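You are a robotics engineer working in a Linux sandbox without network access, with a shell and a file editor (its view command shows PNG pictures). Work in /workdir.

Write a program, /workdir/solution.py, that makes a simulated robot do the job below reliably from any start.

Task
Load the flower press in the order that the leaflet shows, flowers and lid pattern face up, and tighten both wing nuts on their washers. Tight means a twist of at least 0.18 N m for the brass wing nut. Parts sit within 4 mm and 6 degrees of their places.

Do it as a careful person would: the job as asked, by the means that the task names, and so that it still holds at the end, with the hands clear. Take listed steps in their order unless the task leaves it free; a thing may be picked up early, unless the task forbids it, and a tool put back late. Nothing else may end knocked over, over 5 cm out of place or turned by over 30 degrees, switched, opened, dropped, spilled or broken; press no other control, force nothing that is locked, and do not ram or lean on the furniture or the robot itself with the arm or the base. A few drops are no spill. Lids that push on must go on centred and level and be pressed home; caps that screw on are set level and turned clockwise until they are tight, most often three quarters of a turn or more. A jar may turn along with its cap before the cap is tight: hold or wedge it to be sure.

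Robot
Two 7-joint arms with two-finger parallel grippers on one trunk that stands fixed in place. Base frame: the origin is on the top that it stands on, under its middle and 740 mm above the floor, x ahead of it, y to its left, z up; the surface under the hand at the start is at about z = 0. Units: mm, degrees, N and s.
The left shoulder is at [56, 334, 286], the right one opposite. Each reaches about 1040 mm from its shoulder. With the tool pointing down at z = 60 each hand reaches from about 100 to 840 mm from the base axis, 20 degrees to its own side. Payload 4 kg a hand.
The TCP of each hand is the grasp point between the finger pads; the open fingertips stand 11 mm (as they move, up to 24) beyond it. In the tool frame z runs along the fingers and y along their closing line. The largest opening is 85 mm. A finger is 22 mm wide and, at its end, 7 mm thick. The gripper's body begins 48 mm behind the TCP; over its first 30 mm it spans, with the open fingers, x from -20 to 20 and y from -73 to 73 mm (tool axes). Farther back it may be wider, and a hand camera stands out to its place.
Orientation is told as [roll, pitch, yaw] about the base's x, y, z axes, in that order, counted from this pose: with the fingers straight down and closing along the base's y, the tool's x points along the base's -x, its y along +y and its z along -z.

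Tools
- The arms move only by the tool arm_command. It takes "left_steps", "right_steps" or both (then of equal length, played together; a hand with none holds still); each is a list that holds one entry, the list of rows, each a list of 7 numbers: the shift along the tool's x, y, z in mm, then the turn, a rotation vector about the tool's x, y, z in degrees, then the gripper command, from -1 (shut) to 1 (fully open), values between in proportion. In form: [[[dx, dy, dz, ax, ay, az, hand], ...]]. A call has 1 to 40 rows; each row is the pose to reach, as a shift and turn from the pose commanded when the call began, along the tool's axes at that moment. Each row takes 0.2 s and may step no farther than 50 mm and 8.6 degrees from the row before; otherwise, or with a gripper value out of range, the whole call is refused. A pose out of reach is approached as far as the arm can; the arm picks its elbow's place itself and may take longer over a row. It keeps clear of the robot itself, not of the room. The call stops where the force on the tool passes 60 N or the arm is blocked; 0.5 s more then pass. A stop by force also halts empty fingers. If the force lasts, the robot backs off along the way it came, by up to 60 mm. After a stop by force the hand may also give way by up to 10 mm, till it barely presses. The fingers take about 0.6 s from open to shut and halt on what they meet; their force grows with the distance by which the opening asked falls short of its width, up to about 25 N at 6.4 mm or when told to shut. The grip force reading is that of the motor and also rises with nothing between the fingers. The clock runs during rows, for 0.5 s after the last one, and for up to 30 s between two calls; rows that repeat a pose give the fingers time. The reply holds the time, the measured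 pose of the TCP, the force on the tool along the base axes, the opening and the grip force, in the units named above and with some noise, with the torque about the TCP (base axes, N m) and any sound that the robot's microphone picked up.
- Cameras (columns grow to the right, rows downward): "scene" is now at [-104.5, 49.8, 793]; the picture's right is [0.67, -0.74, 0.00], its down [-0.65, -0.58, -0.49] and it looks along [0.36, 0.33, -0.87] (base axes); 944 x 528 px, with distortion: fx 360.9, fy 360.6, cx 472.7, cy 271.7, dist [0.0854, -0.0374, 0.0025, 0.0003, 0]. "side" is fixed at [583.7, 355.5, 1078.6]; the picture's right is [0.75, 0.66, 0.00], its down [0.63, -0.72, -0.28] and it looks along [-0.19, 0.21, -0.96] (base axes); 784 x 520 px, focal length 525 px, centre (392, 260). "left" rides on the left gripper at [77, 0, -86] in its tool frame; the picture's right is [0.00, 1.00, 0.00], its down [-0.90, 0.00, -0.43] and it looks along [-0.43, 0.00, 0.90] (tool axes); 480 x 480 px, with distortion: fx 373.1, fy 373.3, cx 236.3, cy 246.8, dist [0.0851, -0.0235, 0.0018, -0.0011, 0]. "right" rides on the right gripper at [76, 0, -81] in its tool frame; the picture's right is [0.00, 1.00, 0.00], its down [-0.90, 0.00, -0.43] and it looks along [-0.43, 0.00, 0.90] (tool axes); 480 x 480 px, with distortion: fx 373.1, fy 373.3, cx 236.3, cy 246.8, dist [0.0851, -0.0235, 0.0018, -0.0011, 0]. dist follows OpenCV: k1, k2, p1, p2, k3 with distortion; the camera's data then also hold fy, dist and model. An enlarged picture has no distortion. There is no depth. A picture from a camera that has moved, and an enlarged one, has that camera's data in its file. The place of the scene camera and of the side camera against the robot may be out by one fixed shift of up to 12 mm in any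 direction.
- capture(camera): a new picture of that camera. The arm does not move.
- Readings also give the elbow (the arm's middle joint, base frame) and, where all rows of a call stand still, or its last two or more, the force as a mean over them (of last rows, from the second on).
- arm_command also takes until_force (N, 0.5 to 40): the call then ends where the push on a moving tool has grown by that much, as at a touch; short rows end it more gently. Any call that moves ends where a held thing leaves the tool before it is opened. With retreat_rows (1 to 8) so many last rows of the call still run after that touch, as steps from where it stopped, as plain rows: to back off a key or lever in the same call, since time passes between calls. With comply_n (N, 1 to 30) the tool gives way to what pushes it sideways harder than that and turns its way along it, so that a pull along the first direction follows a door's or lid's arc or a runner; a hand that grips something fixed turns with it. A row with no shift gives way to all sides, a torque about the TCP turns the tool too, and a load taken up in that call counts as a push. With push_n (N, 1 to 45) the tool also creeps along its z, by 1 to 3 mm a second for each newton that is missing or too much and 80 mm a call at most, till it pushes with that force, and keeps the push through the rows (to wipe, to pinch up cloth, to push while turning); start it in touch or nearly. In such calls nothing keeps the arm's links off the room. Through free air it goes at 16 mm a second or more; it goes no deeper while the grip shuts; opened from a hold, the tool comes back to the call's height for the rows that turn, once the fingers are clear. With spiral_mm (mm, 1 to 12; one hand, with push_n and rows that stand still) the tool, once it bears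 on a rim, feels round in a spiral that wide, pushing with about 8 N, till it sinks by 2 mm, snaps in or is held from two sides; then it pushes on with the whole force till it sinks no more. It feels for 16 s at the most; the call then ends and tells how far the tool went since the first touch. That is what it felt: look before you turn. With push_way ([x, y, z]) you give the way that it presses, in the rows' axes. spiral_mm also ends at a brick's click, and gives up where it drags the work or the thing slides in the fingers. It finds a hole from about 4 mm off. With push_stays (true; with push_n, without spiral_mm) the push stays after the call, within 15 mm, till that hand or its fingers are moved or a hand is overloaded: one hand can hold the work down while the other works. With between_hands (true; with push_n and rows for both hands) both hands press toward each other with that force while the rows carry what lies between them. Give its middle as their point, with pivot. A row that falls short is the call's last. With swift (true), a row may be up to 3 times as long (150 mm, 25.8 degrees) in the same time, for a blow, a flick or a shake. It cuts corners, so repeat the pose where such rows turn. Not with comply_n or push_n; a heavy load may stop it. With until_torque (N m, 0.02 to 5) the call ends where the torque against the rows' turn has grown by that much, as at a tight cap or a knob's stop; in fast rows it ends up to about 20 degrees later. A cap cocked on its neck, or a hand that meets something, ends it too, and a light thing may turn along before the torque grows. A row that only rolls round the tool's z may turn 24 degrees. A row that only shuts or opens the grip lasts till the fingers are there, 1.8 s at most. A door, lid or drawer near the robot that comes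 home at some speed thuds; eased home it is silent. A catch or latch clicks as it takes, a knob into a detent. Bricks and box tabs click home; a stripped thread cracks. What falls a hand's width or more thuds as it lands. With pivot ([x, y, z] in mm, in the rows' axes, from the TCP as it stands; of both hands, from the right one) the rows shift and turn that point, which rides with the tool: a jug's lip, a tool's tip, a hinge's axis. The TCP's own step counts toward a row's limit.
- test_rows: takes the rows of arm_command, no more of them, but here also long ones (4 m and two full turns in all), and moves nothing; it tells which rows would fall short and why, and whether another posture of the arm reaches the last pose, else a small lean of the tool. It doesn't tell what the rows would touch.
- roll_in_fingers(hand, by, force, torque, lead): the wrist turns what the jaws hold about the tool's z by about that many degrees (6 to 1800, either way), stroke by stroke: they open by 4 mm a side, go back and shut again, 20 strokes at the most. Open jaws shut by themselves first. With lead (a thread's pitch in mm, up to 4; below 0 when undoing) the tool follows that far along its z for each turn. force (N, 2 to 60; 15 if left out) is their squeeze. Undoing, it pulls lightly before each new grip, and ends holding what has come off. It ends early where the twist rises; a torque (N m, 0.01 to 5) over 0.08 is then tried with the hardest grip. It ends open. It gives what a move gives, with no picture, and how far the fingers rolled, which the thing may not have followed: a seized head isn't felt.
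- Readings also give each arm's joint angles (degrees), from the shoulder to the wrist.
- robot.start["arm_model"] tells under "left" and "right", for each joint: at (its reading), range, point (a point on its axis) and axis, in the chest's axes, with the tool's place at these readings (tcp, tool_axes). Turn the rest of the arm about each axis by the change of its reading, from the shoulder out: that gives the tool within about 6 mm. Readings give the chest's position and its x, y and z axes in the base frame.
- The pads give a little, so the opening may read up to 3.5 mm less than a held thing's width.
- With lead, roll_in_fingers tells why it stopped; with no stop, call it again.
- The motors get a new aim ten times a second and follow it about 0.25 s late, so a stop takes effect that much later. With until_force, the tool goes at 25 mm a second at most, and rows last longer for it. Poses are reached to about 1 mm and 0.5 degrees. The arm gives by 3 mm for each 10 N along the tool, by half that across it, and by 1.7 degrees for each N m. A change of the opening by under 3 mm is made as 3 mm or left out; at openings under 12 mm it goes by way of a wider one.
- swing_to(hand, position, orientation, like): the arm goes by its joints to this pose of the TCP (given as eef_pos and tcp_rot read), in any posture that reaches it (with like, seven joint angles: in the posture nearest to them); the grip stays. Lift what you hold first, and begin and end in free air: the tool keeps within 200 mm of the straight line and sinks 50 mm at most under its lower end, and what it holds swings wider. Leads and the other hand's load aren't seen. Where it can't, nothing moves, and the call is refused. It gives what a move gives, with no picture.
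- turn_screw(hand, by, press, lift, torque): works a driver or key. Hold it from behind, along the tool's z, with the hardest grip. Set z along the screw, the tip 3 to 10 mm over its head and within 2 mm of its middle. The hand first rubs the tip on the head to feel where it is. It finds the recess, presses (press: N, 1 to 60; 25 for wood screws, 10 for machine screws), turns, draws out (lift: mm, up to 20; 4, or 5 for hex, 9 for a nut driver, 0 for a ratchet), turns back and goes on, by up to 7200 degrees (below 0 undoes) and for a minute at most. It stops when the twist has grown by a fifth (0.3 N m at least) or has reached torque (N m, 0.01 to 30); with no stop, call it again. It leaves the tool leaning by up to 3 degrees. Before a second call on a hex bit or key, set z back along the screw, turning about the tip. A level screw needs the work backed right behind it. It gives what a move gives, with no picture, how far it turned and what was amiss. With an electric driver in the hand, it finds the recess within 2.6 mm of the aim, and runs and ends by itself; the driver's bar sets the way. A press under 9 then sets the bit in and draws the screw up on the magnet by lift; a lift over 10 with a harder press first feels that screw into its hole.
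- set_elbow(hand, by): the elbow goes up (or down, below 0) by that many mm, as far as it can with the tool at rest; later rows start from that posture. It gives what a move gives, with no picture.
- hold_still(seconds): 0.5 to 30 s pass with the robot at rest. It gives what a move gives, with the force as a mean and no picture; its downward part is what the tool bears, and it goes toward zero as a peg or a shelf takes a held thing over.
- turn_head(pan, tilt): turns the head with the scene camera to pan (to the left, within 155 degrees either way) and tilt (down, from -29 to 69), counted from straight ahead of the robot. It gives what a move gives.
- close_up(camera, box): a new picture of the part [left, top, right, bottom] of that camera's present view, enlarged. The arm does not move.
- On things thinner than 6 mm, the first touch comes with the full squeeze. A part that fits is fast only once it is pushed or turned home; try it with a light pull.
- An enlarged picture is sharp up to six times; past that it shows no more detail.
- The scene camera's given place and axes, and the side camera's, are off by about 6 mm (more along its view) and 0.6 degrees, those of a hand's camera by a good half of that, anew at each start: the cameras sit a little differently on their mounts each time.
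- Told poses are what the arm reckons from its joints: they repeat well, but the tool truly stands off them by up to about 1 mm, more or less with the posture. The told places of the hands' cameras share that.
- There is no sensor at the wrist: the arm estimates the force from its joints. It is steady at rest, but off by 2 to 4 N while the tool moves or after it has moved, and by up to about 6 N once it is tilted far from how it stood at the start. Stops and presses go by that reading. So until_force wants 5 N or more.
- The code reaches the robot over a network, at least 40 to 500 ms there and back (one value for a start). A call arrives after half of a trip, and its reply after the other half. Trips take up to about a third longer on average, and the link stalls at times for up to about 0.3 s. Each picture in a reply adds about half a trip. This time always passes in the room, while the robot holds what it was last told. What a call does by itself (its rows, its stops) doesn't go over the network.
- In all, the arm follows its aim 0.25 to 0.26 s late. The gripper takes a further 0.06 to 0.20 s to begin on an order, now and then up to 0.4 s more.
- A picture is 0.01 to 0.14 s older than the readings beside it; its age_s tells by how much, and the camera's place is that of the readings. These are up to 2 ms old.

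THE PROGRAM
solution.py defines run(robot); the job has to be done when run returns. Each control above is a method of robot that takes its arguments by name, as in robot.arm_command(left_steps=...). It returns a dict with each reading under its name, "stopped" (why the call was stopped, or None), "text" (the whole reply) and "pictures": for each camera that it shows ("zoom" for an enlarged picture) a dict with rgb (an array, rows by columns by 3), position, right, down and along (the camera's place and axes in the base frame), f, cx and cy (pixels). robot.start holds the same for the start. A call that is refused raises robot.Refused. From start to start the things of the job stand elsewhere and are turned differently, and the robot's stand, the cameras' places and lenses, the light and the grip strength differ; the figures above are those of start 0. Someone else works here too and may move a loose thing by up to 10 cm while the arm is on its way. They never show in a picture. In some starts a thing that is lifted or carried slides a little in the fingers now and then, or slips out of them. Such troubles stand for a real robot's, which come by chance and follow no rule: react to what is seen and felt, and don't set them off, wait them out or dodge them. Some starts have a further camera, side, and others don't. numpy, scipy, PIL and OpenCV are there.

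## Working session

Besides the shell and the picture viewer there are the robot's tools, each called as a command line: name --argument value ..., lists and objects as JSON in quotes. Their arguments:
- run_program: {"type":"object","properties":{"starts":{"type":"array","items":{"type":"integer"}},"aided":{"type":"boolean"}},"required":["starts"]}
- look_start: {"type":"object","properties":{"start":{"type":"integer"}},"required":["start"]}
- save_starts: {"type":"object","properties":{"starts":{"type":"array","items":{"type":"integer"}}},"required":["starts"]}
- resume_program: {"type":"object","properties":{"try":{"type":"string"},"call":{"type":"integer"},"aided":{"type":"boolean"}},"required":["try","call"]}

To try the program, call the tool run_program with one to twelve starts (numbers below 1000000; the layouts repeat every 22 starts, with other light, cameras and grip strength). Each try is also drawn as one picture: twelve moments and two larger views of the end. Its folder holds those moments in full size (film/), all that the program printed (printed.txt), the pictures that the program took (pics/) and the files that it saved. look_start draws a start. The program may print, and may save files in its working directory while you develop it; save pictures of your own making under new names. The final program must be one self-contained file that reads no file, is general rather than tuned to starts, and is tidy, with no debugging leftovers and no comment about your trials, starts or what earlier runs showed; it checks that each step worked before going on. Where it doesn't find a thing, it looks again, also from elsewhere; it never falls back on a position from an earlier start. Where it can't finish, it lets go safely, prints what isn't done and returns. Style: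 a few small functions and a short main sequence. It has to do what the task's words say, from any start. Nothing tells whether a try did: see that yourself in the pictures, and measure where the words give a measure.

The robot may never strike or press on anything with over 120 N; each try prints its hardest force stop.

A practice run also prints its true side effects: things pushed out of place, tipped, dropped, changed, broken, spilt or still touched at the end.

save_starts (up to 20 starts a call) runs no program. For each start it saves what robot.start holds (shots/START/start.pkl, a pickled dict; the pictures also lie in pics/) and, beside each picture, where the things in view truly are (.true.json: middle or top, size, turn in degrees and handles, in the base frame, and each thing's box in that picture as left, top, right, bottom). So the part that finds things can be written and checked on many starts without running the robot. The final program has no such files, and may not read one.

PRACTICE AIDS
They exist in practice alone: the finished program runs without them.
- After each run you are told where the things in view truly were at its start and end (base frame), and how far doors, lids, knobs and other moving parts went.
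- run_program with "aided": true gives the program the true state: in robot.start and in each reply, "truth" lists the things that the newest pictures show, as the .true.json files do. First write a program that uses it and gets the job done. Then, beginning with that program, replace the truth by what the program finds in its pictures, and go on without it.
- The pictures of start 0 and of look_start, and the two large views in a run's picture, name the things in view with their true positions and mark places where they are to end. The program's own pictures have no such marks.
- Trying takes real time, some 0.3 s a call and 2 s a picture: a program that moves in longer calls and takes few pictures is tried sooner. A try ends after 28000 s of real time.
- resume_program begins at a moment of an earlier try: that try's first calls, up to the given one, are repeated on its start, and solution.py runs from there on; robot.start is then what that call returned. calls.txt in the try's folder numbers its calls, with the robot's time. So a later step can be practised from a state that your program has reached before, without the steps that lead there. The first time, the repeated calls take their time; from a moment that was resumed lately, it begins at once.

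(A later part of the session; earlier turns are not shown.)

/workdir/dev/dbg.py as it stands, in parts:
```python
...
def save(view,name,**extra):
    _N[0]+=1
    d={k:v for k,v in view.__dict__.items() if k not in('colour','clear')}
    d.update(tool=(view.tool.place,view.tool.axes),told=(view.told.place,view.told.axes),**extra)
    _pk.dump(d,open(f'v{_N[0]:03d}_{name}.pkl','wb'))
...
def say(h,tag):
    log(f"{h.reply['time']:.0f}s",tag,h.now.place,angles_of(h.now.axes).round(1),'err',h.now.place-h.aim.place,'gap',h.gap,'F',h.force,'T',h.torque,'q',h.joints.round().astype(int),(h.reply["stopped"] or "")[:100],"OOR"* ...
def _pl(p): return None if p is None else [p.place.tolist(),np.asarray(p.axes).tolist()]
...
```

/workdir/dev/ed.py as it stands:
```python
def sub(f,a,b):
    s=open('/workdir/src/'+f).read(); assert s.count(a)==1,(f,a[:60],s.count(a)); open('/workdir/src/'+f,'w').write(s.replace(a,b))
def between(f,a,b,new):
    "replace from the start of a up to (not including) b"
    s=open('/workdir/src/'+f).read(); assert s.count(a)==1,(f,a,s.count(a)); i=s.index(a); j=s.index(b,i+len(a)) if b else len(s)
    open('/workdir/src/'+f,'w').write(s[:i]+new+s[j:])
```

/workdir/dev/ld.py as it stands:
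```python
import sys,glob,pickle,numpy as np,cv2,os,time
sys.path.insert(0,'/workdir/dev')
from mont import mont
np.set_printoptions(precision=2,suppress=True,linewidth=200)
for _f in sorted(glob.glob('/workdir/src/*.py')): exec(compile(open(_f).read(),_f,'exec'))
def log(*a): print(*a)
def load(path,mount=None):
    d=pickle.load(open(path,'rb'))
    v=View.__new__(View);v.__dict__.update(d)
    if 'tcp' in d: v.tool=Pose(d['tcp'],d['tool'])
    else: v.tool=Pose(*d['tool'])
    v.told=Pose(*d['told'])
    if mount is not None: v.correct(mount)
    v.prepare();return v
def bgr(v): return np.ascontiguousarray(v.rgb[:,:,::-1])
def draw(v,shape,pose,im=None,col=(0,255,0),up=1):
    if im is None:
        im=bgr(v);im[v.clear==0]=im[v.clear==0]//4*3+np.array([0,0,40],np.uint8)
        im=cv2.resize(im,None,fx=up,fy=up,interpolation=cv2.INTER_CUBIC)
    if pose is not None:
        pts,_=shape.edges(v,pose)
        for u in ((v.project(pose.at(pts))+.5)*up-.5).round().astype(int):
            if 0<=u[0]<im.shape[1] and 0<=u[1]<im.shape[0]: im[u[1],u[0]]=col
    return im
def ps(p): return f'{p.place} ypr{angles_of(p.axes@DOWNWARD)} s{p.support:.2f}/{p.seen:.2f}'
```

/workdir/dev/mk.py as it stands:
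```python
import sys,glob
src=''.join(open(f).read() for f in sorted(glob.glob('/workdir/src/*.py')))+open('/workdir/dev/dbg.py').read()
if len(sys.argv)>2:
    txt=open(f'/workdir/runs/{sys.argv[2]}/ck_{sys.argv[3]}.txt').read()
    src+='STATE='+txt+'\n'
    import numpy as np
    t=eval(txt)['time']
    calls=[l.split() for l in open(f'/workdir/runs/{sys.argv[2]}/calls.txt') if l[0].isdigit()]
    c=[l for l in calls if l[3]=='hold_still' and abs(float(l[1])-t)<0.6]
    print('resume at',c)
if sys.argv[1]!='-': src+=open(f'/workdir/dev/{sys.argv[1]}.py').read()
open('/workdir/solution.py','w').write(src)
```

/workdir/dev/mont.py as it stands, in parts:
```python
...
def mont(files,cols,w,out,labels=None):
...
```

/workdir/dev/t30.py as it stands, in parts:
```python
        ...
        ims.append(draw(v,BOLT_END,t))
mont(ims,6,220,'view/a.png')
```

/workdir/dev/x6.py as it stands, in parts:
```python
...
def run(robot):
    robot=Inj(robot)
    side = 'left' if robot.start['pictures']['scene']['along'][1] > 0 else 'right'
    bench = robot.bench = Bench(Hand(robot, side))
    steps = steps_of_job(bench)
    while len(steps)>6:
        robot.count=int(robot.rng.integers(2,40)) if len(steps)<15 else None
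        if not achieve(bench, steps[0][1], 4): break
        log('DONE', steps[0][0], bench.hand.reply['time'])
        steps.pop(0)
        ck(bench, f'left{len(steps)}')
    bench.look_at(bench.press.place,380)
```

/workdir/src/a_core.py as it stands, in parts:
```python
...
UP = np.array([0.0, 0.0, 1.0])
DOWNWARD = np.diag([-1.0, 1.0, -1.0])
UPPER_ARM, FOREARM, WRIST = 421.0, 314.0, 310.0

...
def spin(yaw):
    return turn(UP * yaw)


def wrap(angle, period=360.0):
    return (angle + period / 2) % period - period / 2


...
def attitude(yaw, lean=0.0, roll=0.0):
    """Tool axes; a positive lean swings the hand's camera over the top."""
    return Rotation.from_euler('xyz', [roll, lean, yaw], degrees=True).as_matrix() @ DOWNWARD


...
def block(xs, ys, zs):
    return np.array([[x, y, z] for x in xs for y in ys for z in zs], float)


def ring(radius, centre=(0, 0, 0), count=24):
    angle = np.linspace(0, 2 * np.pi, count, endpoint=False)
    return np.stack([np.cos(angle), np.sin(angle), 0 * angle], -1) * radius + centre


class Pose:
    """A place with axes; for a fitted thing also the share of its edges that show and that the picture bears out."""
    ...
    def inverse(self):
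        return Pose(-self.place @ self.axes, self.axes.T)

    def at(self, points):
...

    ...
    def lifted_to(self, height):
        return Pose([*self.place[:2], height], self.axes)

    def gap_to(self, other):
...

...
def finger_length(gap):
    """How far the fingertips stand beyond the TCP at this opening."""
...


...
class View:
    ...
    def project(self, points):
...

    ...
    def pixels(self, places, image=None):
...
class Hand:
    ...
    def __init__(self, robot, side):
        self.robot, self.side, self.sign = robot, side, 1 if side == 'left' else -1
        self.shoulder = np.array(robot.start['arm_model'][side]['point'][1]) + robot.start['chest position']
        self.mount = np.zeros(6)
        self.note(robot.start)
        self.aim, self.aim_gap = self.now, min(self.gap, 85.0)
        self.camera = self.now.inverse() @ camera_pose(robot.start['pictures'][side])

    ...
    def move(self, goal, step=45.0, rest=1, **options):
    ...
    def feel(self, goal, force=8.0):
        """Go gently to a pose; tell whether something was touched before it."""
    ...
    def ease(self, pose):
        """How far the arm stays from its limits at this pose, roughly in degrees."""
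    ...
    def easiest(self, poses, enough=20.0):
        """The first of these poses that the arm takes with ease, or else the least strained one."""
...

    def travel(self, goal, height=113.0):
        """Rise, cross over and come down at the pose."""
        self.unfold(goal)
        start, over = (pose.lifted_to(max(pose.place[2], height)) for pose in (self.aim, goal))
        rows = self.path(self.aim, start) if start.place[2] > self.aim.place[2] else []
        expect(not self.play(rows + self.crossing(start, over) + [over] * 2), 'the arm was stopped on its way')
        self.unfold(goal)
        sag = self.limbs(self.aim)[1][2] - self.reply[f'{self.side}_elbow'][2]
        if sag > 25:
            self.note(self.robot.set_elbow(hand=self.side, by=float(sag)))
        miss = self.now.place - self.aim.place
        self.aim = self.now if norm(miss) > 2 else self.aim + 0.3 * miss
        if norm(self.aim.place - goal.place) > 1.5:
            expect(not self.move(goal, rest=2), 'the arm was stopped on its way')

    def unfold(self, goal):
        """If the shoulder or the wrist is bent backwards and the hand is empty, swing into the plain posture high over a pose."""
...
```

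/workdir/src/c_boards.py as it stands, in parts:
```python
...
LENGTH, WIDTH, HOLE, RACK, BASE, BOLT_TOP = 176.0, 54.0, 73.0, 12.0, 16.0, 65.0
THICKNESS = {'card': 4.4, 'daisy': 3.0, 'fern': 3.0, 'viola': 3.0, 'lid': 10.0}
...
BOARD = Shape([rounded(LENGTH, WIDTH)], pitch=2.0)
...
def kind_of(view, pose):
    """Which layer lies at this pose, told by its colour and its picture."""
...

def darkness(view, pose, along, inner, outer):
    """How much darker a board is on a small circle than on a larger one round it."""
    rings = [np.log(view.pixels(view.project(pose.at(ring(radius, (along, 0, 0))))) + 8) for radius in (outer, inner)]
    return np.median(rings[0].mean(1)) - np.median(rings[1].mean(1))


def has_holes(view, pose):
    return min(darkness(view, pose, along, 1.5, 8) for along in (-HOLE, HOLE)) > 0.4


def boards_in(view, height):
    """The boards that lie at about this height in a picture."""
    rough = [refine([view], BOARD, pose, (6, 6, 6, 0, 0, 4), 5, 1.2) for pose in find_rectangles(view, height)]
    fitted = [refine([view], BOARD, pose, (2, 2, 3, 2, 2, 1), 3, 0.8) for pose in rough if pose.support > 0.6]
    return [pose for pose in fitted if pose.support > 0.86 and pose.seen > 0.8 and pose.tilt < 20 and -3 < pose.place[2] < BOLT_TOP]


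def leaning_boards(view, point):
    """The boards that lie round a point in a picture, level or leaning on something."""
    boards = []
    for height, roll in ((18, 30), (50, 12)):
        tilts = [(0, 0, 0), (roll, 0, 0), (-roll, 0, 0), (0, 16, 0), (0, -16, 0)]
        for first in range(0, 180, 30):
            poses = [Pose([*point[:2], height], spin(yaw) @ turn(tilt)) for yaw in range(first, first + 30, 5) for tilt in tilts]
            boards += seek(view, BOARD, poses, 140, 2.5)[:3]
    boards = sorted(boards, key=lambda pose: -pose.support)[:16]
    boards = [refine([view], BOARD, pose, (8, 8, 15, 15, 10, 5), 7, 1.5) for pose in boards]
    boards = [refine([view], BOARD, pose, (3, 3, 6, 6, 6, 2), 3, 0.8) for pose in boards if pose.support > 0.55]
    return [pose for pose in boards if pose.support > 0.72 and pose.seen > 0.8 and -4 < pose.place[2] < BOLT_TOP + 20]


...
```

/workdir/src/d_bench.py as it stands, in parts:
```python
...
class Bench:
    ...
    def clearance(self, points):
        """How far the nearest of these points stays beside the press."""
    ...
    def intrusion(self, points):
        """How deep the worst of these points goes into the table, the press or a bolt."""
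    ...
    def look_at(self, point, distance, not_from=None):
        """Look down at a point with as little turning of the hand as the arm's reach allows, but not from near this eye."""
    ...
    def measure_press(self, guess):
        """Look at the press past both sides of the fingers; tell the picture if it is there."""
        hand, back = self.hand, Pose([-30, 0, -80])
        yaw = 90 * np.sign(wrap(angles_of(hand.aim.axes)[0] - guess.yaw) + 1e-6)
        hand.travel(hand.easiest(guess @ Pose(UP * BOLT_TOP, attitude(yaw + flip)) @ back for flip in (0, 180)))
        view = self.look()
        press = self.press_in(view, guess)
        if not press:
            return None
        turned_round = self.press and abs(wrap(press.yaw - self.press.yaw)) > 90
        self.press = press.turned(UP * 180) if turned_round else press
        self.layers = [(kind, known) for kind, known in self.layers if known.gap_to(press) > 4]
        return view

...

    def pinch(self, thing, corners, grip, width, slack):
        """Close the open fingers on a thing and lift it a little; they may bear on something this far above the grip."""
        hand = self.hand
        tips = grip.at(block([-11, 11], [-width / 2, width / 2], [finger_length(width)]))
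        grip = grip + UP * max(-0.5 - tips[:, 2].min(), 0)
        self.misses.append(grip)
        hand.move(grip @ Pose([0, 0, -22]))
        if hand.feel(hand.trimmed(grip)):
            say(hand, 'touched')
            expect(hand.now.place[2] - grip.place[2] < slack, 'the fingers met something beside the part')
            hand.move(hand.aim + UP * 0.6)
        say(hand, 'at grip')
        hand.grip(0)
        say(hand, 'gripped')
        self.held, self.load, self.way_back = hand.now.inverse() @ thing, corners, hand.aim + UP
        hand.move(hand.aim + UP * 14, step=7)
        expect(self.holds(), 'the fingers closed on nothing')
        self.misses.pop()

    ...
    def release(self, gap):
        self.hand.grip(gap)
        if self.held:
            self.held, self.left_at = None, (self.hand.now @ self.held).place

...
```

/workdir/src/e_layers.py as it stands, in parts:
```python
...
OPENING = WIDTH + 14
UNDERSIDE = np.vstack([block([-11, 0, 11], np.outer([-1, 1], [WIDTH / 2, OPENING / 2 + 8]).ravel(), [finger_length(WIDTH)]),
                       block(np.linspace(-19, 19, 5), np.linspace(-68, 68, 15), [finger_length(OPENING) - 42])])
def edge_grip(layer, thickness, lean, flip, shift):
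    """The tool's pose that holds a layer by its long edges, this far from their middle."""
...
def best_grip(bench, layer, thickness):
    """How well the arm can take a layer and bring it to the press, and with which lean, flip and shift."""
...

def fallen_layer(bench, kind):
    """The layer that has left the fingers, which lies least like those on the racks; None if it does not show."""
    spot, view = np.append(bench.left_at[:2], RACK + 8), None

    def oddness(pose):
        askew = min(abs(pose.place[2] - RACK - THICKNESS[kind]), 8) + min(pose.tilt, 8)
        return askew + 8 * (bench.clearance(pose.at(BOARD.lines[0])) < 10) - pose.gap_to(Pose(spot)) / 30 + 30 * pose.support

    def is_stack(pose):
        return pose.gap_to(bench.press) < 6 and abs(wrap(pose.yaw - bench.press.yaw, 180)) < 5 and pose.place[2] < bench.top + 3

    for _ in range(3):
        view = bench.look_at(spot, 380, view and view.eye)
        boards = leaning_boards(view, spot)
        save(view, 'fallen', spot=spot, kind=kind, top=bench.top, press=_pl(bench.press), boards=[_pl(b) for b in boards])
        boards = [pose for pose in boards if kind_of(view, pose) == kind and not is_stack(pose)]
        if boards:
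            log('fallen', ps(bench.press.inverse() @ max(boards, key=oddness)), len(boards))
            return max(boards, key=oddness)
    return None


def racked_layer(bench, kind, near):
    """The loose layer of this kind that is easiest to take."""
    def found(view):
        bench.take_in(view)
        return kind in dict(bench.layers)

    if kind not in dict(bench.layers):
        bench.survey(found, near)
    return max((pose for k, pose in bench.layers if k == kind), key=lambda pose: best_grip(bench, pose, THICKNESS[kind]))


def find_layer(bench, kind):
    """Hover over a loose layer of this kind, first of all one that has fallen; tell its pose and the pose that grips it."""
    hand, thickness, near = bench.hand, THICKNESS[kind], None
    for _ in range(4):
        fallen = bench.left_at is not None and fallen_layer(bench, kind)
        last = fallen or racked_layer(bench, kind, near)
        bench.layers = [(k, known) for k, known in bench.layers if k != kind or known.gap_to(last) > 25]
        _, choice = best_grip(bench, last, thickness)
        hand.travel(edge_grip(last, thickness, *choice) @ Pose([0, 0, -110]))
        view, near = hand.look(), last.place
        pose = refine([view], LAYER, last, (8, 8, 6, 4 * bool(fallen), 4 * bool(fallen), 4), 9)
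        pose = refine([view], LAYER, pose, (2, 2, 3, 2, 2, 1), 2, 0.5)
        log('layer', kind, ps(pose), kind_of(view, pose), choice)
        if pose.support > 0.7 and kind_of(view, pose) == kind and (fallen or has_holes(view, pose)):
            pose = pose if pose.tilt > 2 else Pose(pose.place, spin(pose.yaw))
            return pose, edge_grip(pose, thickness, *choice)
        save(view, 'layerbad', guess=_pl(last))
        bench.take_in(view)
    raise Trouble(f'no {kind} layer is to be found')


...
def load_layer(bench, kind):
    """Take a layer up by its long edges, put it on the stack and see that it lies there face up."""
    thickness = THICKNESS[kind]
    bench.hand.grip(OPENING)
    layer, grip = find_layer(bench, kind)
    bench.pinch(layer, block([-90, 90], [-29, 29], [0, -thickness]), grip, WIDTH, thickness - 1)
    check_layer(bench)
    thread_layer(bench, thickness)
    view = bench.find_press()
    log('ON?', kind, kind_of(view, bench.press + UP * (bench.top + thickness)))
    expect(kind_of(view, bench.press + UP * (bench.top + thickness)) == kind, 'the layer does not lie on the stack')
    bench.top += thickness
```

```bash
cd /workdir; cat > /tmp/e3.py <<'E'
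exec(open('dev/ed.py').read())
A,B,C,D,L,F,G,H,Z=[f'{n}.py' for n in 'a_core b_fit c_boards d_bench e_layers f_small g_washers h_nuts z_main'.split()]
between(C,'def darkness','def boards_in','''def darkness(view, pose, along, inner, outer):
    """How much darker a board is on a small circle than on a larger one round it, in each colour."""
    rings = [np.log(view.pixels(view.project(pose.at(ring(radius, (along, 0, 0))))) + 8) for radius in (outer, inner)]
    return np.median(rings[0], axis=0) - np.median(rings[1], axis=0)


def has_holes(view, pose):
    """Whether both holes show dark, as they do where no bolt fills them."""
    return min(darkness(view, pose, along, 1.5, 8).mean() for along in (-HOLE, HOLE)) > 0.4


''')
sub(C,'''    return [pose for pose in boards if pose.support > 0.72 and pose.seen > 0.8 and -4 < pose.place[2] < BOLT_TOP + 20]''',
'''    boards = [pose for pose in boards if pose.support > 0.72 and pose.seen > 0.8 and -4 < pose.place[2] < BOLT_TOP + 20]
    return [pose for pose in boards if min(norm(darkness(view, pose, along, 2, 7)) for along in (-HOLE, HOLE)) > 0.2]''')
# load clearance
sub(A,'''        self.mount = np.zeros(6)
''','''        self.mount, self.burden = np.zeros(6), np.zeros((1, 3))
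''')
sub(A,'''    def travel(self, goal, height=113.0):
        """Rise, cross over and come down at the pose."""
        self.unfold(goal)
        start, over = (pose.lifted_to(max(pose.place[2], height)) for pose in (self.aim, goal))
''','''    def clear(self, pose, height=0.0):
        """The pose raised to this height, and so far that the fingers and their load pass over all the work."""
        return pose.lifted_to(max(pose.place[2], height, HEADROOM + 35, HEADROOM - (self.burden @ pose.axes[2]).min()))

    def travel(self, goal, height=0.0):
        """Rise, cross over and come down at the pose."""
        self.unfold(goal)
        start, over = self.clear(self.aim, height), self.clear(goal, height)
''')
sub(A,'UPPER_ARM, FOREARM, WRIST = 421.0, 314.0, 310.0','UPPER_ARM, FOREARM, WRIST, HEADROOM = 421.0, 314.0, 310.0, 78.0')
sub(D,'''        hand.travel(hand.easiest(guess @ Pose(UP * BOLT_TOP, attitude(yaw + flip)) @ back for flip in (0, 180)))''',
'''        hand.travel(hand.clear(hand.easiest(guess @ Pose(UP * BOLT_TOP, attitude(yaw + flip)) @ back for flip in (0, 180))))''')
sub(D,'''    def pinch(self, thing, corners, grip, width, slack):
        """Close the open fingers on a thing and lift it a little; they may bear on something this far above the grip."""''',
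'''    def pinch(self, thing, corners, grip, width, slack, lifted=None):
        """Close the open fingers on a thing and lift it a little; they may bear on something this far above the grip."""''')
sub(D,'''        hand.move(hand.aim + UP * 14, step=7)
''','''        hand.burden = self.held.at(corners)
        hand.move(lifted @ self.held.inverse() if lifted else hand.aim + UP * 14, step=7)
''')
sub(D,'''        self.hand.grip(gap)
        if self.held:''','''        self.hand.grip(gap)
        self.hand.burden = np.zeros((1, 3))
        if self.held:''')
sub(L,'''    bench.pinch(layer, block([-90, 90], [-29, 29], [0, -thickness]), grip, WIDTH, thickness - 1)
''','''    corners = block([-90, 90], [-29, 29], [0, -thickness])
    level = Pose(layer.place, spin(layer.yaw)).lifted_to(layer.at(corners)[:, 2].max() + 14)
    bench.pinch(layer, corners, grip, WIDTH, thickness - 1, level)
''')
between(L,'def fallen_layer','def racked_layer','''def fallen_layer(bench, kind):
    """The layer that has left the fingers, which lies least like those on the racks, with its picture; None if it does not show."""
    spot, view = np.append(bench.left_at[:2], RACK + 8), None

    def oddness(pose):
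        askew = min(abs(pose.place[2] - RACK - THICKNESS[kind]) + pose.tilt, 8) + 8 * (bench.clearance(pose.at(BOARD.lines[0])) < 10)
        return askew - pose.gap_to(Pose(spot)) / 30 + 30 * pose.support

    def is_stack(pose):
        return pose.gap_to(bench.press) < 6 and abs(wrap(pose.yaw - bench.press.yaw, 180)) < 5 and pose.place[2] < bench.top + 3

    for _ in range(3):
        view = bench.look_at(spot, 380, view and view.eye)
        boards = leaning_boards(view, spot)
        save(view, 'fallen', spot=spot, kind=kind, top=bench.top, press=_pl(bench.press), boards=[_pl(b) for b in boards])
        boards = [pose for pose in boards if kind_of(view, pose) == kind and not is_stack(pose)]
        if boards:
            log('fallen', ps(bench.press.inverse() @ max(boards, key=oddness)), len(boards))
            return max(boards, key=oddness), view
    return None, view


def way_out(bench, view, layer):
    """The shortest shift that leaves a layer and the fingers beside it on the bare blue table."""
    clutter = (view.colour[..., 0] > view.colour[..., 2]).astype(np.float32)
    outline = view.project(layer.at(block([-91, 91], [-30, 30], [0, -5])))
    cv2.fillConvexPoly(clutter, cv2.convexHull(outline.astype(np.int32)), 0)
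    room = np.vstack([block(range(-90, 91, 6), range(-30, 31, 6), [0]), block(range(-15, 16, 3), [-45, -40, -35, 35, 40, 45], [0])])

    def cost(shift):
        points = Pose([*(layer.place + shift)[:2], 0], spin(layer.yaw)).at(room)
        return view.pixels(view.project(points), clutter).sum() * 3 + 200 * (bench.clearance(points) < 2) + norm(shift)

    return min((shift for radius in range(15, 91, 15) for shift in ring(radius, count=16)), key=cost)


def drag_clear(bench, view, layer):
    """Draw a layer that leans on something or lies hemmed in out into the open, under the shut fingertips."""
    hand, shift = bench.hand, way_out(bench, view, layer)
    spot = layer.at([0, 16 * np.sign(shift @ layer.axes[:, 1] - 200 * layer.axes[2, 1]), 0])
    touch = max((Pose(spot, attitude(layer.yaw + flip, lean)) @ Pose([0, 0, -finger_length(0)]) for lean in (0, -12, 12, -24, 24)
                 for flip in (0, 180)), key=lambda pose: min(hand.ease(pose), hand.ease(pose + shift), 10))
    log('drag', shift @ bench.press.axes)
    hand.grip(0)
    hand.travel(touch + UP * 20)
    hand.feel(touch + UP * -6, 6)
    say(hand, 'on it')
    hand.move(hand.aim + shift, step=4, push_n=8, push_way=(-hand.aim.axes[2]).tolist())
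    say(hand, 'dragged')
    hand.aim = hand.now
    hand.move(hand.aim + UP * 40)
    hand.grip(OPENING)
    bench.left_at, bench.misses = layer.place + shift, []


def freed_layer(bench, kind):
    """The layer that has left the fingers, lying so that they get round it; None if it does not show."""
    for _ in range(3):
        layer, view = fallen_layer(bench, kind)
        if not layer:
            break
        grip = edge_grip(layer, THICKNESS[kind], *best_grip(bench, layer, THICKNESS[kind])[1])
        log('cramp', round(bench.intrusion(grip.at(UNDERSIDE)), 1), len(bench.misses))
        if bench.intrusion(grip.at(UNDERSIDE)) < 7 and len(bench.misses) < 2:
            break
        drag_clear(bench, view, layer)
    return layer


''')
sub(L,'bench.left_at is not None and fallen_layer(bench, kind)','bench.left_at is not None and freed_layer(bench, kind)')
sub(Z,'tries=7','tries=9')
E
python /tmp/e3.py; sed -i 's/steps\[0\]\[1\], 4)/steps[0][1], 6)/' dev/x6.py; python dev/mk.py x6; cat > /tmp/t.py <<'E'
exec(open('/workdir/dev/ld.py').read())
class Bn(Bench):
    def __init__(s): pass
ims=[]
for p in 'start12/v005 start13/v002 start13/v004 start9/v006'.split():
    v=load(f'runs/033_{p}_fallen.pkl');b=Bn();b.press=Pose(v.press[0],np.array(v.press[1]));b.top=v.top
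    l=max((x for x in leaning_boards(v,v.spot) if kind_of(v,x)==v.kind),key=lambda x:x.support)
    t=time.time();s=way_out(b,v,l);print(s@b.press.axes,time.time()-t,min(b.intrusion(edge_grip(l,3,0,0,k).at(UNDERSIDE)) for k in range(-60,61,20)))
    im=draw(v,BOARD,Pose([*(l.place+s)[:2],0],spin(l.yaw)),col=(0,0,255));im[(v.colour[...,0]>v.colour[...,2])]//=2;ims.append(im)
mont(ims,4,380,'view/a.png')
E
python /tmp/t.py
```

```text
[-23.92 -18.11   0.  ] 0.013881683349609375 34.57136412569254
[-12.19  27.41   0.  ] 0.012573719024658203 7.254970094735306
[-24.37  54.83   0.  ] 0.011933565139770508 8.206937882120428
[35.21 28.02  0.  ] 0.011707067489624023 7.467853375036242
```

View /workdir/view/a.png

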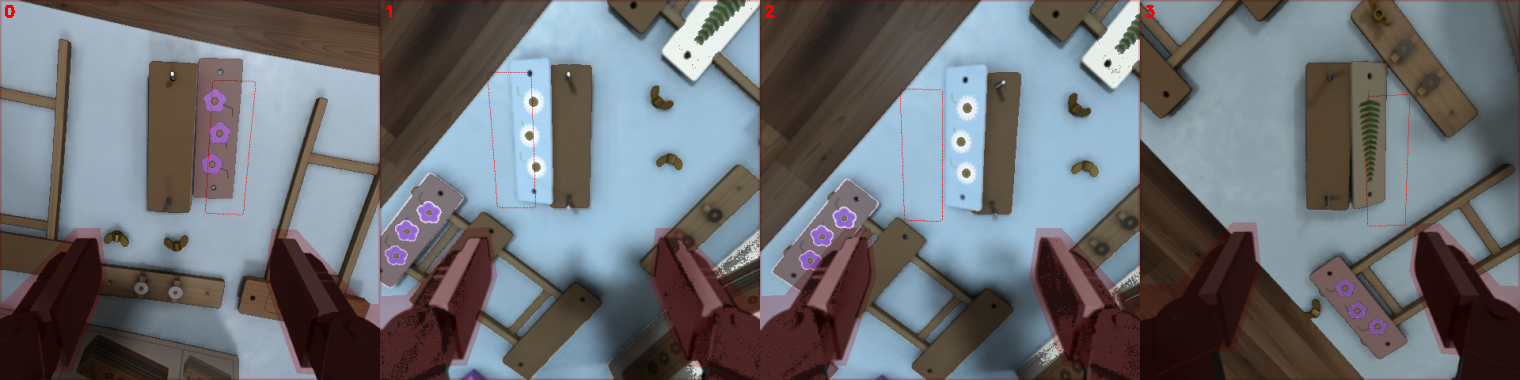

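```bash
cd /workdir; sed -i 's/if bench.intrusion(grip.at(UNDERSIDE)) < 7 and/if bench.intrusion(grip.at(UNDERSIDE)) < 5.5 and/' src/e_layers.py; sed -i 's/integers(2,40)/integers(2,32)/' dev/x6.py; python dev/mk.py x6; python -m py_compile solution.py
```

```text
(no output)
```

run_program --starts '[9,12,13,19,20]'

```text
start 9: the program ran to its end; ended at 877 s after 508 calls; force stops 0; side effects: none; picture: runs/034_start9/film.png
truly, at the start (base frame, mm): flower press base middle [585.0, -569.0, 33.0], turned 52.0 degrees; corrugated card layer middle [709.0, -804.0, 14.0], turned 92.0 degrees; blue daisy blotter middle [536.0, -344.0, 14.0], turned 89.0 degrees; corrugated card layer middle [619.0, -345.0, 14.0], turned 89.0 degrees; cream fern blotter middle [626.0, -807.0, 14.0], turned 92.0 degrees; corrugated card layer middle [543.0, -810.0, 14.0], turned 92.0 degrees; pink viola blotter middle [702.0, -346.0, 14.0], turned 89.0 degrees; corrugated card layer middle [453.0, -342.0, 14.0], turned 89.0 degrees; wooden press lid middle [460.0, -813.0, 17.0], turned 92.0 degrees; steel washer middle [452.0, -597.0, 16.0], turned 95.0 degrees; steel washer middle [447.0, -547.0, 16.0], turned 95.0 degrees; brass wing nut middle [456.0, -644.0, 17.0], turned 95.0 degrees; brass wing nut middle [762.0, -382.0, 6.0], turned 18.0 degrees; pink mailer left lid wing middle [452.0, -26.0, 2.0], turned to 0.0 degrees (shut 90.0, open 0.0); pink mailer left back ear middle [536.0, -33.0, 2.0], turned to 0.0 degrees (shut 90.0, open 0.0); pink mailer lid middle [452.0, 80.0, 2.0], turned to -0.0 degrees (shut 90.0, open 0.0)
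truly, at the end (base frame, mm): flower press base middle [587.0, -569.0, 33.0], turned 52.0 degrees; corrugated card layer middle [587.0, -570.0, 40.0], turned -128.0 degrees; blue daisy blotter middle [587.0, -571.0, 21.0], turned -128.0 degrees; corrugated card layer middle [587.0, -569.0, 18.0], turned -128.0 degrees; cream fern blotter middle [587.0, -570.0, 29.0], turned 52.0 degrees; corrugated card layer middle [586.0, -570.0, 33.0], turned 52.0 degrees; pink viola blotter middle [587.0, -570.0, 36.0], turned 52.0 degrees; corrugated card layer middle [587.0, -569.0, 25.0], turned -129.0 degrees; wooden press lid middle [587.0, -570.0, 47.0], turned -129.0 degrees; steel washer middle [452.0, -597.0, 16.0], turned 95.0 degrees; steel washer middle [447.0, -547.0, 16.0], turned 95.0 degrees; brass wing nut middle [456.0, -644.0, 17.0], turned 95.0 degrees; brass wing nut middle [762.0, -382.0, 6.0], turned 18.0 degrees; pink mailer left lid wing middle [452.0, -26.0, 2.0], turned to 0.0 degrees (shut 90.0, open 0.0); pink mailer left back ear middle [536.0, -33.0, 2.0], turned to 0.0 degrees (shut 90.0, open 0.0); pink mailer lid middle [452.0, 80.0, 2.0], turned to -0.0 degrees (shut 90.0, open 0.0)
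truly, parts that move: pink mailer left lid wing turns from 90 (shut) to 0 (open) degrees: 0 at the start, 0 to 0 on the way, 0 at the end; pink mailer left back ear turns from 90 (shut) to 0 (open) degrees: 0 at the start, 0 to 0 on the way, 0 at the end; pink mailer lid turns from 90 (shut) to 0 (open) degrees: -0 at the start, -0 to -0 on the way, -0 at the end; pink mailer left inner wall turns from 90 (shut) to 0 (open) degrees: 0 at the start, 0 to 0 on the way, 0 at the end
Trying again: the part has slipped out of the fingers.
Trying again: the part has slipped out of the fingers.
Trying again: the fingers closed on nothing.
Trying again: the part has slipped out of the fingers.
Trying again: the part has slipped out of the fingers.
Trying again: the part has slipped out of the fingers.
Trying again: the part has slipped out of the fingers.
Trying again: the part has slipped out of the fingers.
Trying again: the part has slipped out of the fingers.
Trying again: the part has slipped out of the fingers.

start 12: the program ran to its end; ended at 546 s after 353 calls; force stops 0; side effects: none; picture: runs/034_start12/film.png
truly, at the start (base frame, mm): flower press base middle [412.0, 608.0, 33.0], turned -82.0 degrees; corrugated card layer middle [637.0, 659.0, 14.0], turned 180.0 degrees; blue daisy blotter middle [216.0, 500.0, 14.0], turned 180.0 degrees; corrugated card layer middle [217.0, 583.0, 14.0], turned 180.0 degrees; cream fern blotter middle [637.0, 576.0, 14.0], turned 180.0 degrees; corrugated card layer middle [636.0, 493.0, 14.0], turned 180.0 degrees; pink viola blotter middle [217.0, 666.0, 14.0], turned 180.0 degrees; corrugated card layer middle [216.0, 417.0, 14.0], turned 180.0 degrees; wooden press lid middle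 [636.0, 410.0, 17.0], turned 180.0 degrees; steel washer middle [453.0, 395.0, 16.0], turned -178.0 degrees; steel washer middle [403.0, 393.0, 16.0], turned -178.0 degrees; brass wing nut middle [357.0, 458.0, 6.0], turned 0.0 degrees; brass wing nut middle [442.0, 466.0, 6.0], turned -162.0 degrees; flower press leaflet middle [356.0, 212.0, 133.0], turned 177.0 degrees; hardware block middle [428.0, 394.0, 8.0], turned -178.0 degrees; ribbed drying rack middle [637.0, 535.0, 6.0], turned 180.0 degrees
truly, at the end (base frame, mm): flower press base middle [412.0, 608.0, 33.0], turned -82.0 degrees; corrugated card layer middle [411.0, 608.0, 25.0], turned 98.0 degrees; blue daisy blotter middle [412.0, 608.0, 21.0], turned 98.0 degrees; corrugated card layer middle [413.0, 609.0, 33.0], turned -82.0 degrees; cream fern blotter middle [411.0, 608.0, 29.0], turned 98.0 degrees; corrugated card layer middle [412.0, 607.0, 18.0], turned -82.0 degrees; pink viola blotter middle [413.0, 608.0, 36.0], turned 98.0 degrees; corrugated card layer middle [413.0, 608.0, 40.0], turned -82.0 degrees; wooden press lid middle [413.0, 608.0, 47.0], turned -82.0 degrees; steel washer middle [453.0, 395.0, 16.0], turned -178.0 degrees; steel washer middle [403.0, 393.0, 16.0], turned -178.0 degrees; brass wing nut middle [357.0, 458.0, 6.0], turned 0.0 degrees; brass wing nut middle [442.0, 466.0, 6.0], turned -162.0 degrees; flower press leaflet middle [356.0, 212.0, 133.0], turned 177.0 degrees; ribbed drying rack middle [217.0, 541.0, 6.0], turned 180.0 degrees; hardware block middle [428.0, 394.0, 8.0], turned -178.0 degrees
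truly, parts that move: pink mailer left inner wall turns from 90 (shut) to 0 (open) degrees: 0 at the start, 0 to 0 on the way, 0 at the end; pink mailer left wall top turns from 90 (shut) to 0 (open) degrees: 0 at the start, 0 to 0 on the way, 0 at the end
Trying again: the part has slipped out of the fingers.
Trying again: the part has slipped out of the fingers.
Trying again: the part has slipped out of the fingers.
Trying again: the part has slipped out of the fingers.
Trying again: the part has slipped out of the fingers.

start 13: the program ran to its end; ended at 528 s after 369 calls; force stops 0; side effects: none; picture: runs/034_start13/film.png
truly, at the start (base frame, mm): flower press base middle [403.0, 606.0, 33.0], turned 44.0 degrees; corrugated card layer middle [632.0, 664.0, 14.0], turned -174.0 degrees; blue daisy blotter middle [173.0, 513.0, 14.0], turned -177.0 degrees; corrugated card layer middle [168.0, 595.0, 14.0], turned -177.0 degrees; cream fern blotter middle [641.0, 582.0, 14.0], turned -174.0 degrees; corrugated card layer middle [649.0, 499.0, 14.0], turned -174.0 degrees; pink viola blotter middle [163.0, 678.0, 14.0], turned -177.0 degrees; corrugated card layer middle [178.0, 430.0, 14.0], turned -177.0 degrees; wooden press lid middle [657.0, 416.0, 17.0], turned -174.0 degrees; steel washer middle [466.0, 397.0, 16.0], turned -176.0 degrees; steel washer middle [416.0, 394.0, 16.0], turned -176.0 degrees; brass wing nut middle [475.0, 491.0, 6.0], turned -55.0 degrees; brass wing nut middle [517.0, 559.0, 6.0], turned 90.0 degrees; flower press leaflet middle [401.0, 232.0, 133.0], turned -178.0 degrees; pink mailer left front ear middle [-117.0, 654.0, 2.0], turned to -0.0 degrees (shut 90.0, open 0.0); white tray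 middle [580.0, -35.0, 12.0], turned 0.0 degrees
truly, at the end (base frame, mm): flower press base middle [403.0, 607.0, 33.0], turned 44.0 degrees; corrugated card layer middle [402.0, 606.0, 25.0], turned -136.0 degrees; blue daisy blotter middle [403.0, 607.0, 21.0], turned 43.0 degrees; corrugated card layer middle [402.0, 606.0, 33.0], turned 44.0 degrees; cream fern blotter middle [403.0, 606.0, 29.0], turned -136.0 degrees; corrugated card layer middle [403.0, 607.0, 18.0], turned -136.0 degrees; pink viola blotter middle [402.0, 607.0, 36.0], turned -136.0 degrees; corrugated card layer middle [403.0, 607.0, 40.0], turned 44.0 degrees; wooden press lid middle [402.0, 606.0, 47.0], turned 44.0 degrees; steel washer middle [466.0, 397.0, 16.0], turned -176.0 degrees; steel washer middle [416.0, 394.0, 16.0], turned -176.0 degrees; brass wing nut middle [473.0, 490.0, 6.0], turned -56.0 degrees; brass wing nut middle [518.0, 565.0, 6.0], turned 91.0 degrees; flower press leaflet middle [401.0, 232.0, 133.0], turned -178.0 degrees; hardware block middle [441.0, 395.0, 8.0], turned -176.0 degrees; ribbed drying rack middle [645.0, 540.0, 6.0], turned -174.0 degrees
truly, parts that move: pink mailer left front ear turns from 90 (shut) to 0 (open) degrees: -0 at the start, -0 to -0 on the way, -0 at the end; pink mailer left inner wall turns from 90 (shut) to 0 (open) degrees: 0 at the start, 0 to 0 on the way, 0 at the end; pink mailer left wall top turns from 90 (shut) to 0 (open) degrees: 0 at the start, 0 to 0 on the way, 0 at the end
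Trying again: the part has slipped out of the fingers.
Trying again: the part has slipped out of the fingers.
Trying again: the part has slipped out of the fingers.
Trying again: the part has slipped out of the fingers.
Trying again: the part has slipped out of the fingers.
Trying again: the part has slipped out of the fingers.
Trying again: the part has slipped out of the fingers.

start 19: the program ran to its end; ended at 490 s after 355 calls; force stops 0; side effects: none; picture: runs/034_start19/film.png
truly, at the start (base frame, mm): flower press base middle [422.0, 491.0, 33.0], turned 167.0 degrees; corrugated card layer middle [642.0, 655.0, 14.0], turned 177.0 degrees; blue daisy blotter middle [199.0, 494.0, 14.0], turned -172.0 degrees; corrugated card layer middle [187.0, 576.0, 14.0], turned -172.0 degrees; cream fern blotter middle [637.0, 572.0, 14.0], turned 177.0 degrees; corrugated card layer middle [633.0, 489.0, 14.0], turned 177.0 degrees; pink viola blotter middle [176.0, 659.0, 14.0], turned -172.0 degrees; corrugated card layer middle [210.0, 412.0, 14.0], turned -172.0 degrees; wooden press lid middle [628.0, 406.0, 17.0], turned 177.0 degrees; steel washer middle [445.0, 402.0, 16.0], turned -180.0 degrees; steel washer middle [395.0, 402.0, 16.0], turned -180.0 degrees; brass wing nut middle [371.0, 636.0, 6.0], turned 81.0 degrees; brass wing nut middle [416.0, 571.0, 6.0], turned 5.0 degrees; flower press leaflet middle [400.0, 217.0, 133.0], turned 173.0 degrees; white tray middle [580.0, -35.0, 12.0], turned 0.0 degrees; pressing block middle [290.0, -200.0, 18.0], turned 20.0 degrees
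truly, at the end (base frame, mm): flower press base middle [422.0, 490.0, 33.0], turned 167.0 degrees; corrugated card layer middle [421.0, 491.0, 25.0], turned 167.0 degrees; blue daisy blotter middle [421.0, 491.0, 21.0], turned 167.0 degrees; corrugated card layer middle [422.0, 491.0, 33.0], turned 167.0 degrees; cream fern blotter middle [421.0, 490.0, 29.0], turned 167.0 degrees; corrugated card layer middle [421.0, 490.0, 18.0], turned -13.0 degrees; pink viola blotter middle [422.0, 491.0, 36.0], turned 167.0 degrees; corrugated card layer middle [421.0, 490.0, 40.0], turned 167.0 degrees; wooden press lid middle [422.0, 491.0, 47.0], turned -13.0 degrees; steel washer middle [445.0, 402.0, 16.0], turned -180.0 degrees; steel washer middle [395.0, 402.0, 16.0], turned -180.0 degrees; brass wing nut middle [371.0, 636.0, 6.0], turned 81.0 degrees; brass wing nut middle [416.0, 571.0, 6.0], turned 5.0 degrees; flower press leaflet middle [400.0, 217.0, 133.0], turned 173.0 degrees; hardware block middle [420.0, 402.0, 8.0], turned -180.0 degrees; white tray middle [580.0, -35.0, 12.0], turned 0.0 degrees
truly, parts that move: pink mailer left inner wall turns from 90 (shut) to 0 (open) degrees: 0 at the start, 0 to 0 on the way, 0 at the end
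Trying again: the part has slipped out of the fingers.
Trying again: the part has slipped out of the fingers.
Trying again: the part has slipped out of the fingers.
Trying again: the part has slipped out of the fingers.
Trying again: the part has slipped out of the fingers.
Trying again: the part has slipped out of the fingers.

start 20: the program ran to its end; ended at 604 s after 401 calls; force stops 0; side effects: none; picture: runs/034_start20/film.png
truly, at the start (base frame, mm): flower press base middle [430.0, 541.0, 33.0], turned -60.0 degrees; corrugated card layer middle [654.0, 613.0, 14.0], turned 175.0 degrees; blue daisy blotter middle [202.0, 479.0, 14.0], turned -177.0 degrees; corrugated card layer middle [199.0, 562.0, 14.0], turned -177.0 degrees; cream fern blotter middle [647.0, 530.0, 14.0], turned 175.0 degrees; corrugated card layer middle [641.0, 448.0, 14.0], turned 175.0 degrees; pink viola blotter middle [195.0, 645.0, 14.0], turned -177.0 degrees; corrugated card layer middle [206.0, 396.0, 14.0], turned -177.0 degrees; wooden press lid middle [634.0, 365.0, 17.0], turned 175.0 degrees; steel washer middle [441.0, 381.0, 16.0], turned -179.0 degrees; steel washer middle [391.0, 380.0, 16.0], turned -179.0 degrees; brass wing nut middle [401.0, 673.0, 6.0], turned -141.0 degrees; brass wing nut middle [531.0, 617.0, 6.0], turned -96.0 degrees; flower press leaflet middle [540.0, 216.0, 133.0], turned -180.0 degrees; white tray middle [580.0, -35.0, 12.0], turned 0.0 degrees; hardware block middle [416.0, 380.0, 8.0], turned -179.0 degrees
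truly, at the end (base frame, mm): flower press base middle [430.0, 541.0, 33.0], turned -60.0 degrees; corrugated card layer middle [430.0, 541.0, 25.0], turned 121.0 degrees; blue daisy blotter middle [430.0, 542.0, 21.0], turned 120.0 degrees; corrugated card layer middle [431.0, 540.0, 33.0], turned 120.0 degrees; cream fern blotter middle [431.0, 541.0, 29.0], turned -60.0 degrees; corrugated card layer middle [430.0, 542.0, 18.0], turned -60.0 degrees; pink viola blotter middle [431.0, 541.0, 36.0], turned -60.0 degrees; corrugated card layer middle [430.0, 541.0, 40.0], turned -60.0 degrees; wooden press lid middle [430.0, 541.0, 47.0], turned -60.0 degrees; steel washer middle [441.0, 381.0, 16.0], turned -179.0 degrees; steel washer middle [391.0, 380.0, 16.0], turned -179.0 degrees; brass wing nut middle [401.0, 673.0, 6.0], turned -141.0 degrees; brass wing nut middle [531.0, 617.0, 6.0], turned -96.0 degrees; flower press leaflet middle [540.0, 216.0, 133.0], turned -180.0 degrees; hardware block middle [416.0, 380.0, 8.0], turned -179.0 degrees; white tray middle [580.0, -35.0, 12.0], turned 0.0 degrees
truly, parts that move: pink mailer left inner wall turns from 90 (shut) to 0 (open) degrees: 0 at the start, 0 to 0 on the way, 0 at the end; pink mailer left wall top turns from 90 (shut) to 0 (open) degrees: 0 at the start, 0 to 0 on the way, 0 at the end
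Trying again: the part has slipped out of the fingers.
Trying again: the part has slipped out of the fingers.
Trying again: the part has slipped out of the fingers.
Trying again: the part has slipped out of the fingers.
Trying again: the part has slipped out of the fingers.
Trying again: the layer caught on a bolt.
Trying again: the part has slipped out of the fingers.
```

```bash
cd /workdir; for s in 9 12 13 19 20; do echo == $s; grep -E '^fallen|TROUBLE|^DONE|unfold|^drag|dragged|on it|^cramp' runs/034_start$s/log.txt | grep -v injected | sed -e 's/ err.*F/ F/; s/ T \[.*//; s/s0.00.0.00//; s/  */ /g' | cut -c1-90 | awk '/^DONE/{printf "ok\n"; next} {printf "%s; ", $0}' | grep -E 'drag|TROUBLE|unfold'; done; grep -B12 'caught on' runs/034_start20/log.txt | cut -c1-170
```

```text
== 9
fallen [64.37 52.71 15.7 ] ypr[-43.13 -5.55 -7.06] 2; cramp 1.8 0; TROUBLE the part has slipped out of the fingers 85.8 stopped in row 13 (right hand): the h; fallen [-6.48 35.2 16.6 ] ypr[ 2.68 1.33 -22.94] 2; cramp 6.5 0; drag [29.46 52.27 0. ]; 114s on it [ 540.7 -545.1 36.3] [54.7 0.2 0.3] F [0. 0.6 1.8]; 118s dragged [ 520.8 -493.7 23.9] [54.5 0.2 -0.7] F [-0.3 -5.6 8.8]; fallen [-6.42 38.04 15.89] ypr[ 1.63 2.31 -23.89] 3; cramp 8.0 0; drag [47.22 37.02 0. ]; 137s on it [ 539.9 -543.9 35.4] [53.9 0.2 0. ] F [0.2 1.7 1.8]; 142s dragged [ 541.1 -487.7 23.8] [53.5 0.2 -0.5] F [-0.9 -5.7 9. ]; fallen [-5.78 37.58 15.74] ypr[ 1.74 1.54 -23.5 ] 2; cramp 7.8 0; drag [47.22 37.02 0. ]; 160s on it [ 539.4 -544.3 35.4] [54. 0.3 -0.1] F [-0.8 1.1 1.1]; 165s dragged [ 541.2 -487.8 24. ] [53.8 0.3 -0.6] F [ 0.8 -5.1 8.5]; TROUBLE the fingers closed on nothing 182.5 None; fallen [-3.89 39.16 14.92] ypr[ 1.63 0.7 -22.66] 3; cramp 7.7 1; drag [47.22 37.02 0. ]; 204s on it [ 541. -540.7 34.9] [53.7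 0.2 -0.3] F [0.5 0.3 0.9]; 208s dragged [ 541.6 -483.4 23.9] [53.6 0.2 -0.6] F [ 0.5 -3.3 7.5]; fallen [-3.07 38.74 14.6 ] ypr[ 1.56 1.47 -23.19] 2; cramp 8.7 0; drag [47.22 37.02 0. ]; 227s on it [ 541.7 -539.9 35.2] [53.8 -0.1 0. ] F [ 0.1 -0.6 1. ]; 231s dragged [ 543. -484.4 23.9] [53.6 0.1 -0.6] F [-0.5 -5.4 7.9]; fallen [-2.21 39.79 14.54] ypr[ 0.66 1.5 -23.32] 4; cramp 8.9 0; drag [47.22 37.02 0. ]; 250s on it [ 540.4 -539.9 34.7] [53.1 0.5 -0. ] F [-0.1 1.1 -0.3]; 254s dragged [ 541.7 -482.1 24.1] [52.7 0.4 -0.3] F [-0.2 -3.5 6.8]; TROUBLE the part has slipped out of the fingers 281.1 stopped in row 12 (right hand): the ; fallen [ 4.09 45.43 12.92] ypr[ 0.83 0.48 -19.88] 2; cramp 7.9 0; drag [22.47 38.99 0. ]; 302s on it [ 539.8 -529.5 33.2] [53.2 0. 0.2] F [-0.1 1.3 0.9]; 305s dragged [ 525.6 -492.1 24. ] [53.1 0.1 -0.5] F [ 0.5 -4.9 8.5]; fallen [ 1.98 44.97 15. ] ypr[ 0.61 -6.69 -14.37] 2; cramp 0.7 0; ok
fallen [ 0.48 10.32 32.06] ypr[39.1 1.24 0.24] 3; cramp 0.5 0; TROUBLE the part has slipped out of the fingers 594.5 stopped in row 4 (right hand): the h; fallen [ 3.71 3.86 31.28] ypr[40.45 -0.85 0.43] 2; cramp 1.3 0; ok
== 12
TROUBLE the part has slipped out of the fingers 55.7 stopped in row 4 (left hand): the hel; fallen [-141.89 -207.38 16.8 ] ypr[-97.99 0.21 -0.94] 2; cramp -10.1 1; ok
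== 13
TROUBLE the part has slipped out of the fingers 218.7 stopped in row 4 (left hand): the he; fallen [ 162.93 -171.17 18.17] ypr[-37.62 -2.36 1.13] 2; cramp -11.7 1; ok
fallen [ 18.58 -133.33 18.58] ypr[104.53 3.28 -2.74] 3; cramp -5.0 0; TROUBLE the part has slipped out of the fingers 481.3 stopped in row 4 (left hand): the he; fallen [ 12.82 -135.02 16.64] ypr[107.22 3.57 -0.64] 3; cramp -5.8 1; ok
== 19
TROUBLE the part has slipped out of the fingers 208.1 stopped in row 3 (left hand): the he; fallen [-187.02 -138.37 17.37] ypr[-169.58 -1.21 0.64] 3; cramp -11.7 1; fallen [ 3.61 0.22 32.47] ypr[-26.32 -1.03 -0.36] 2; cramp 0.0 1; ok
== 20
fallen [136.73 187.97 6.64] ypr[-117.69 -0.08 27.58] 4; cramp 19.7 0; drag [-14.5 -3.83 0. ]; 282s on it [205.2 550.7 41.9] [-177.6 -12. 0.1] F [ 0.5 -2.8 0.6]; 284s dragged [215.7 540.2 42. ] [-177.5 -12. 0. ] F [-0.8 0.3 7.2]; fallen [120.7 184.89 16.84] ypr[-117.71 -1.43 -0.54] 2; cramp -9.9 0; ok
fallen [-1.08 36.06 39.69] ypr[-90.81 -22.57 -0.21] 1; cramp 2.0 0; TROUBLE the layer caught on a bolt 476.7 stopped in row 4 (left hand): the force on the to; fallen [-1.77 37.83 38.5 ] ypr[-91.53 -21.98 0.27] 2; cramp 2.5 0; ok
TROUBLE the part has slipped out of the fingers 439.4 injected: the held thing left the tool
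fallen [-1.08 36.06 39.69] ypr[-90.81 -22.57  -0.21] s0.00/0.00 1
cramp 2.0 0
layer card [400.31 522.22  39.15] ypr[ 29.43 -22.55   0.22] s0.90/1.00 card (-24, 180, 0)
456s at grip [401.9 522.8  56.4] [-150.2   -1.4   -0.4] err [ 0.19 -0.13  0.14] gap 68.9 F [-0.8 -2.6  1.4] T [ 0.34 -0.08  0.08] q [-34  34  -7 114   8  33  -8]  
458s gripped [403.7 522.1  58.4] [-150.5   -1.4   -0.2] err [ 1.99 -0.83  2.14] gap 54.0 F [-0.2 -3.2  4.1] T [ 0.03 -0.16  0.01] q [-34  34  -7 114   8  34  -8]  
held [-2.44 -1.42 -0.73] ypr[-0.49  0.38  0.24] 0.98 0.92 54.0 -1 -15
bolts [430.54 541.42   0.37] ypr[120.22   0.     0.  ] s0.00/0.00 [np.float64(0.84), np.float64(0.85)] 146.23
held [ 1.8  -0.01  0.21] ypr[ 0.02  0.26 -0.09] 0.87 0.92 54.0 0 0
477s entered [436.3 532.6  86.6] [120.7 -23.6   0.4] err [0. 0. 0.] gap 54.0 F [ 0.7 -2.4 -0.2] T [ 0.18  0.09 -0.11] q [-26  40 -20 104  42  57  39] stopped in row 4 (le
held [ 0.02 -0.01  0.02] ypr[-0.   -0.13  0.07] 0.87 0.93 54.0 0 0
through [ 0.03 -0.59 68.96] ypr[-179.9     0.09   -0.11]
TROUBLE the layer caught on a bolt 476.7 stopped in row 4 (left hand): the force on the tool changed by as much as was asked; the commanded pose now lies on the row's lin
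```

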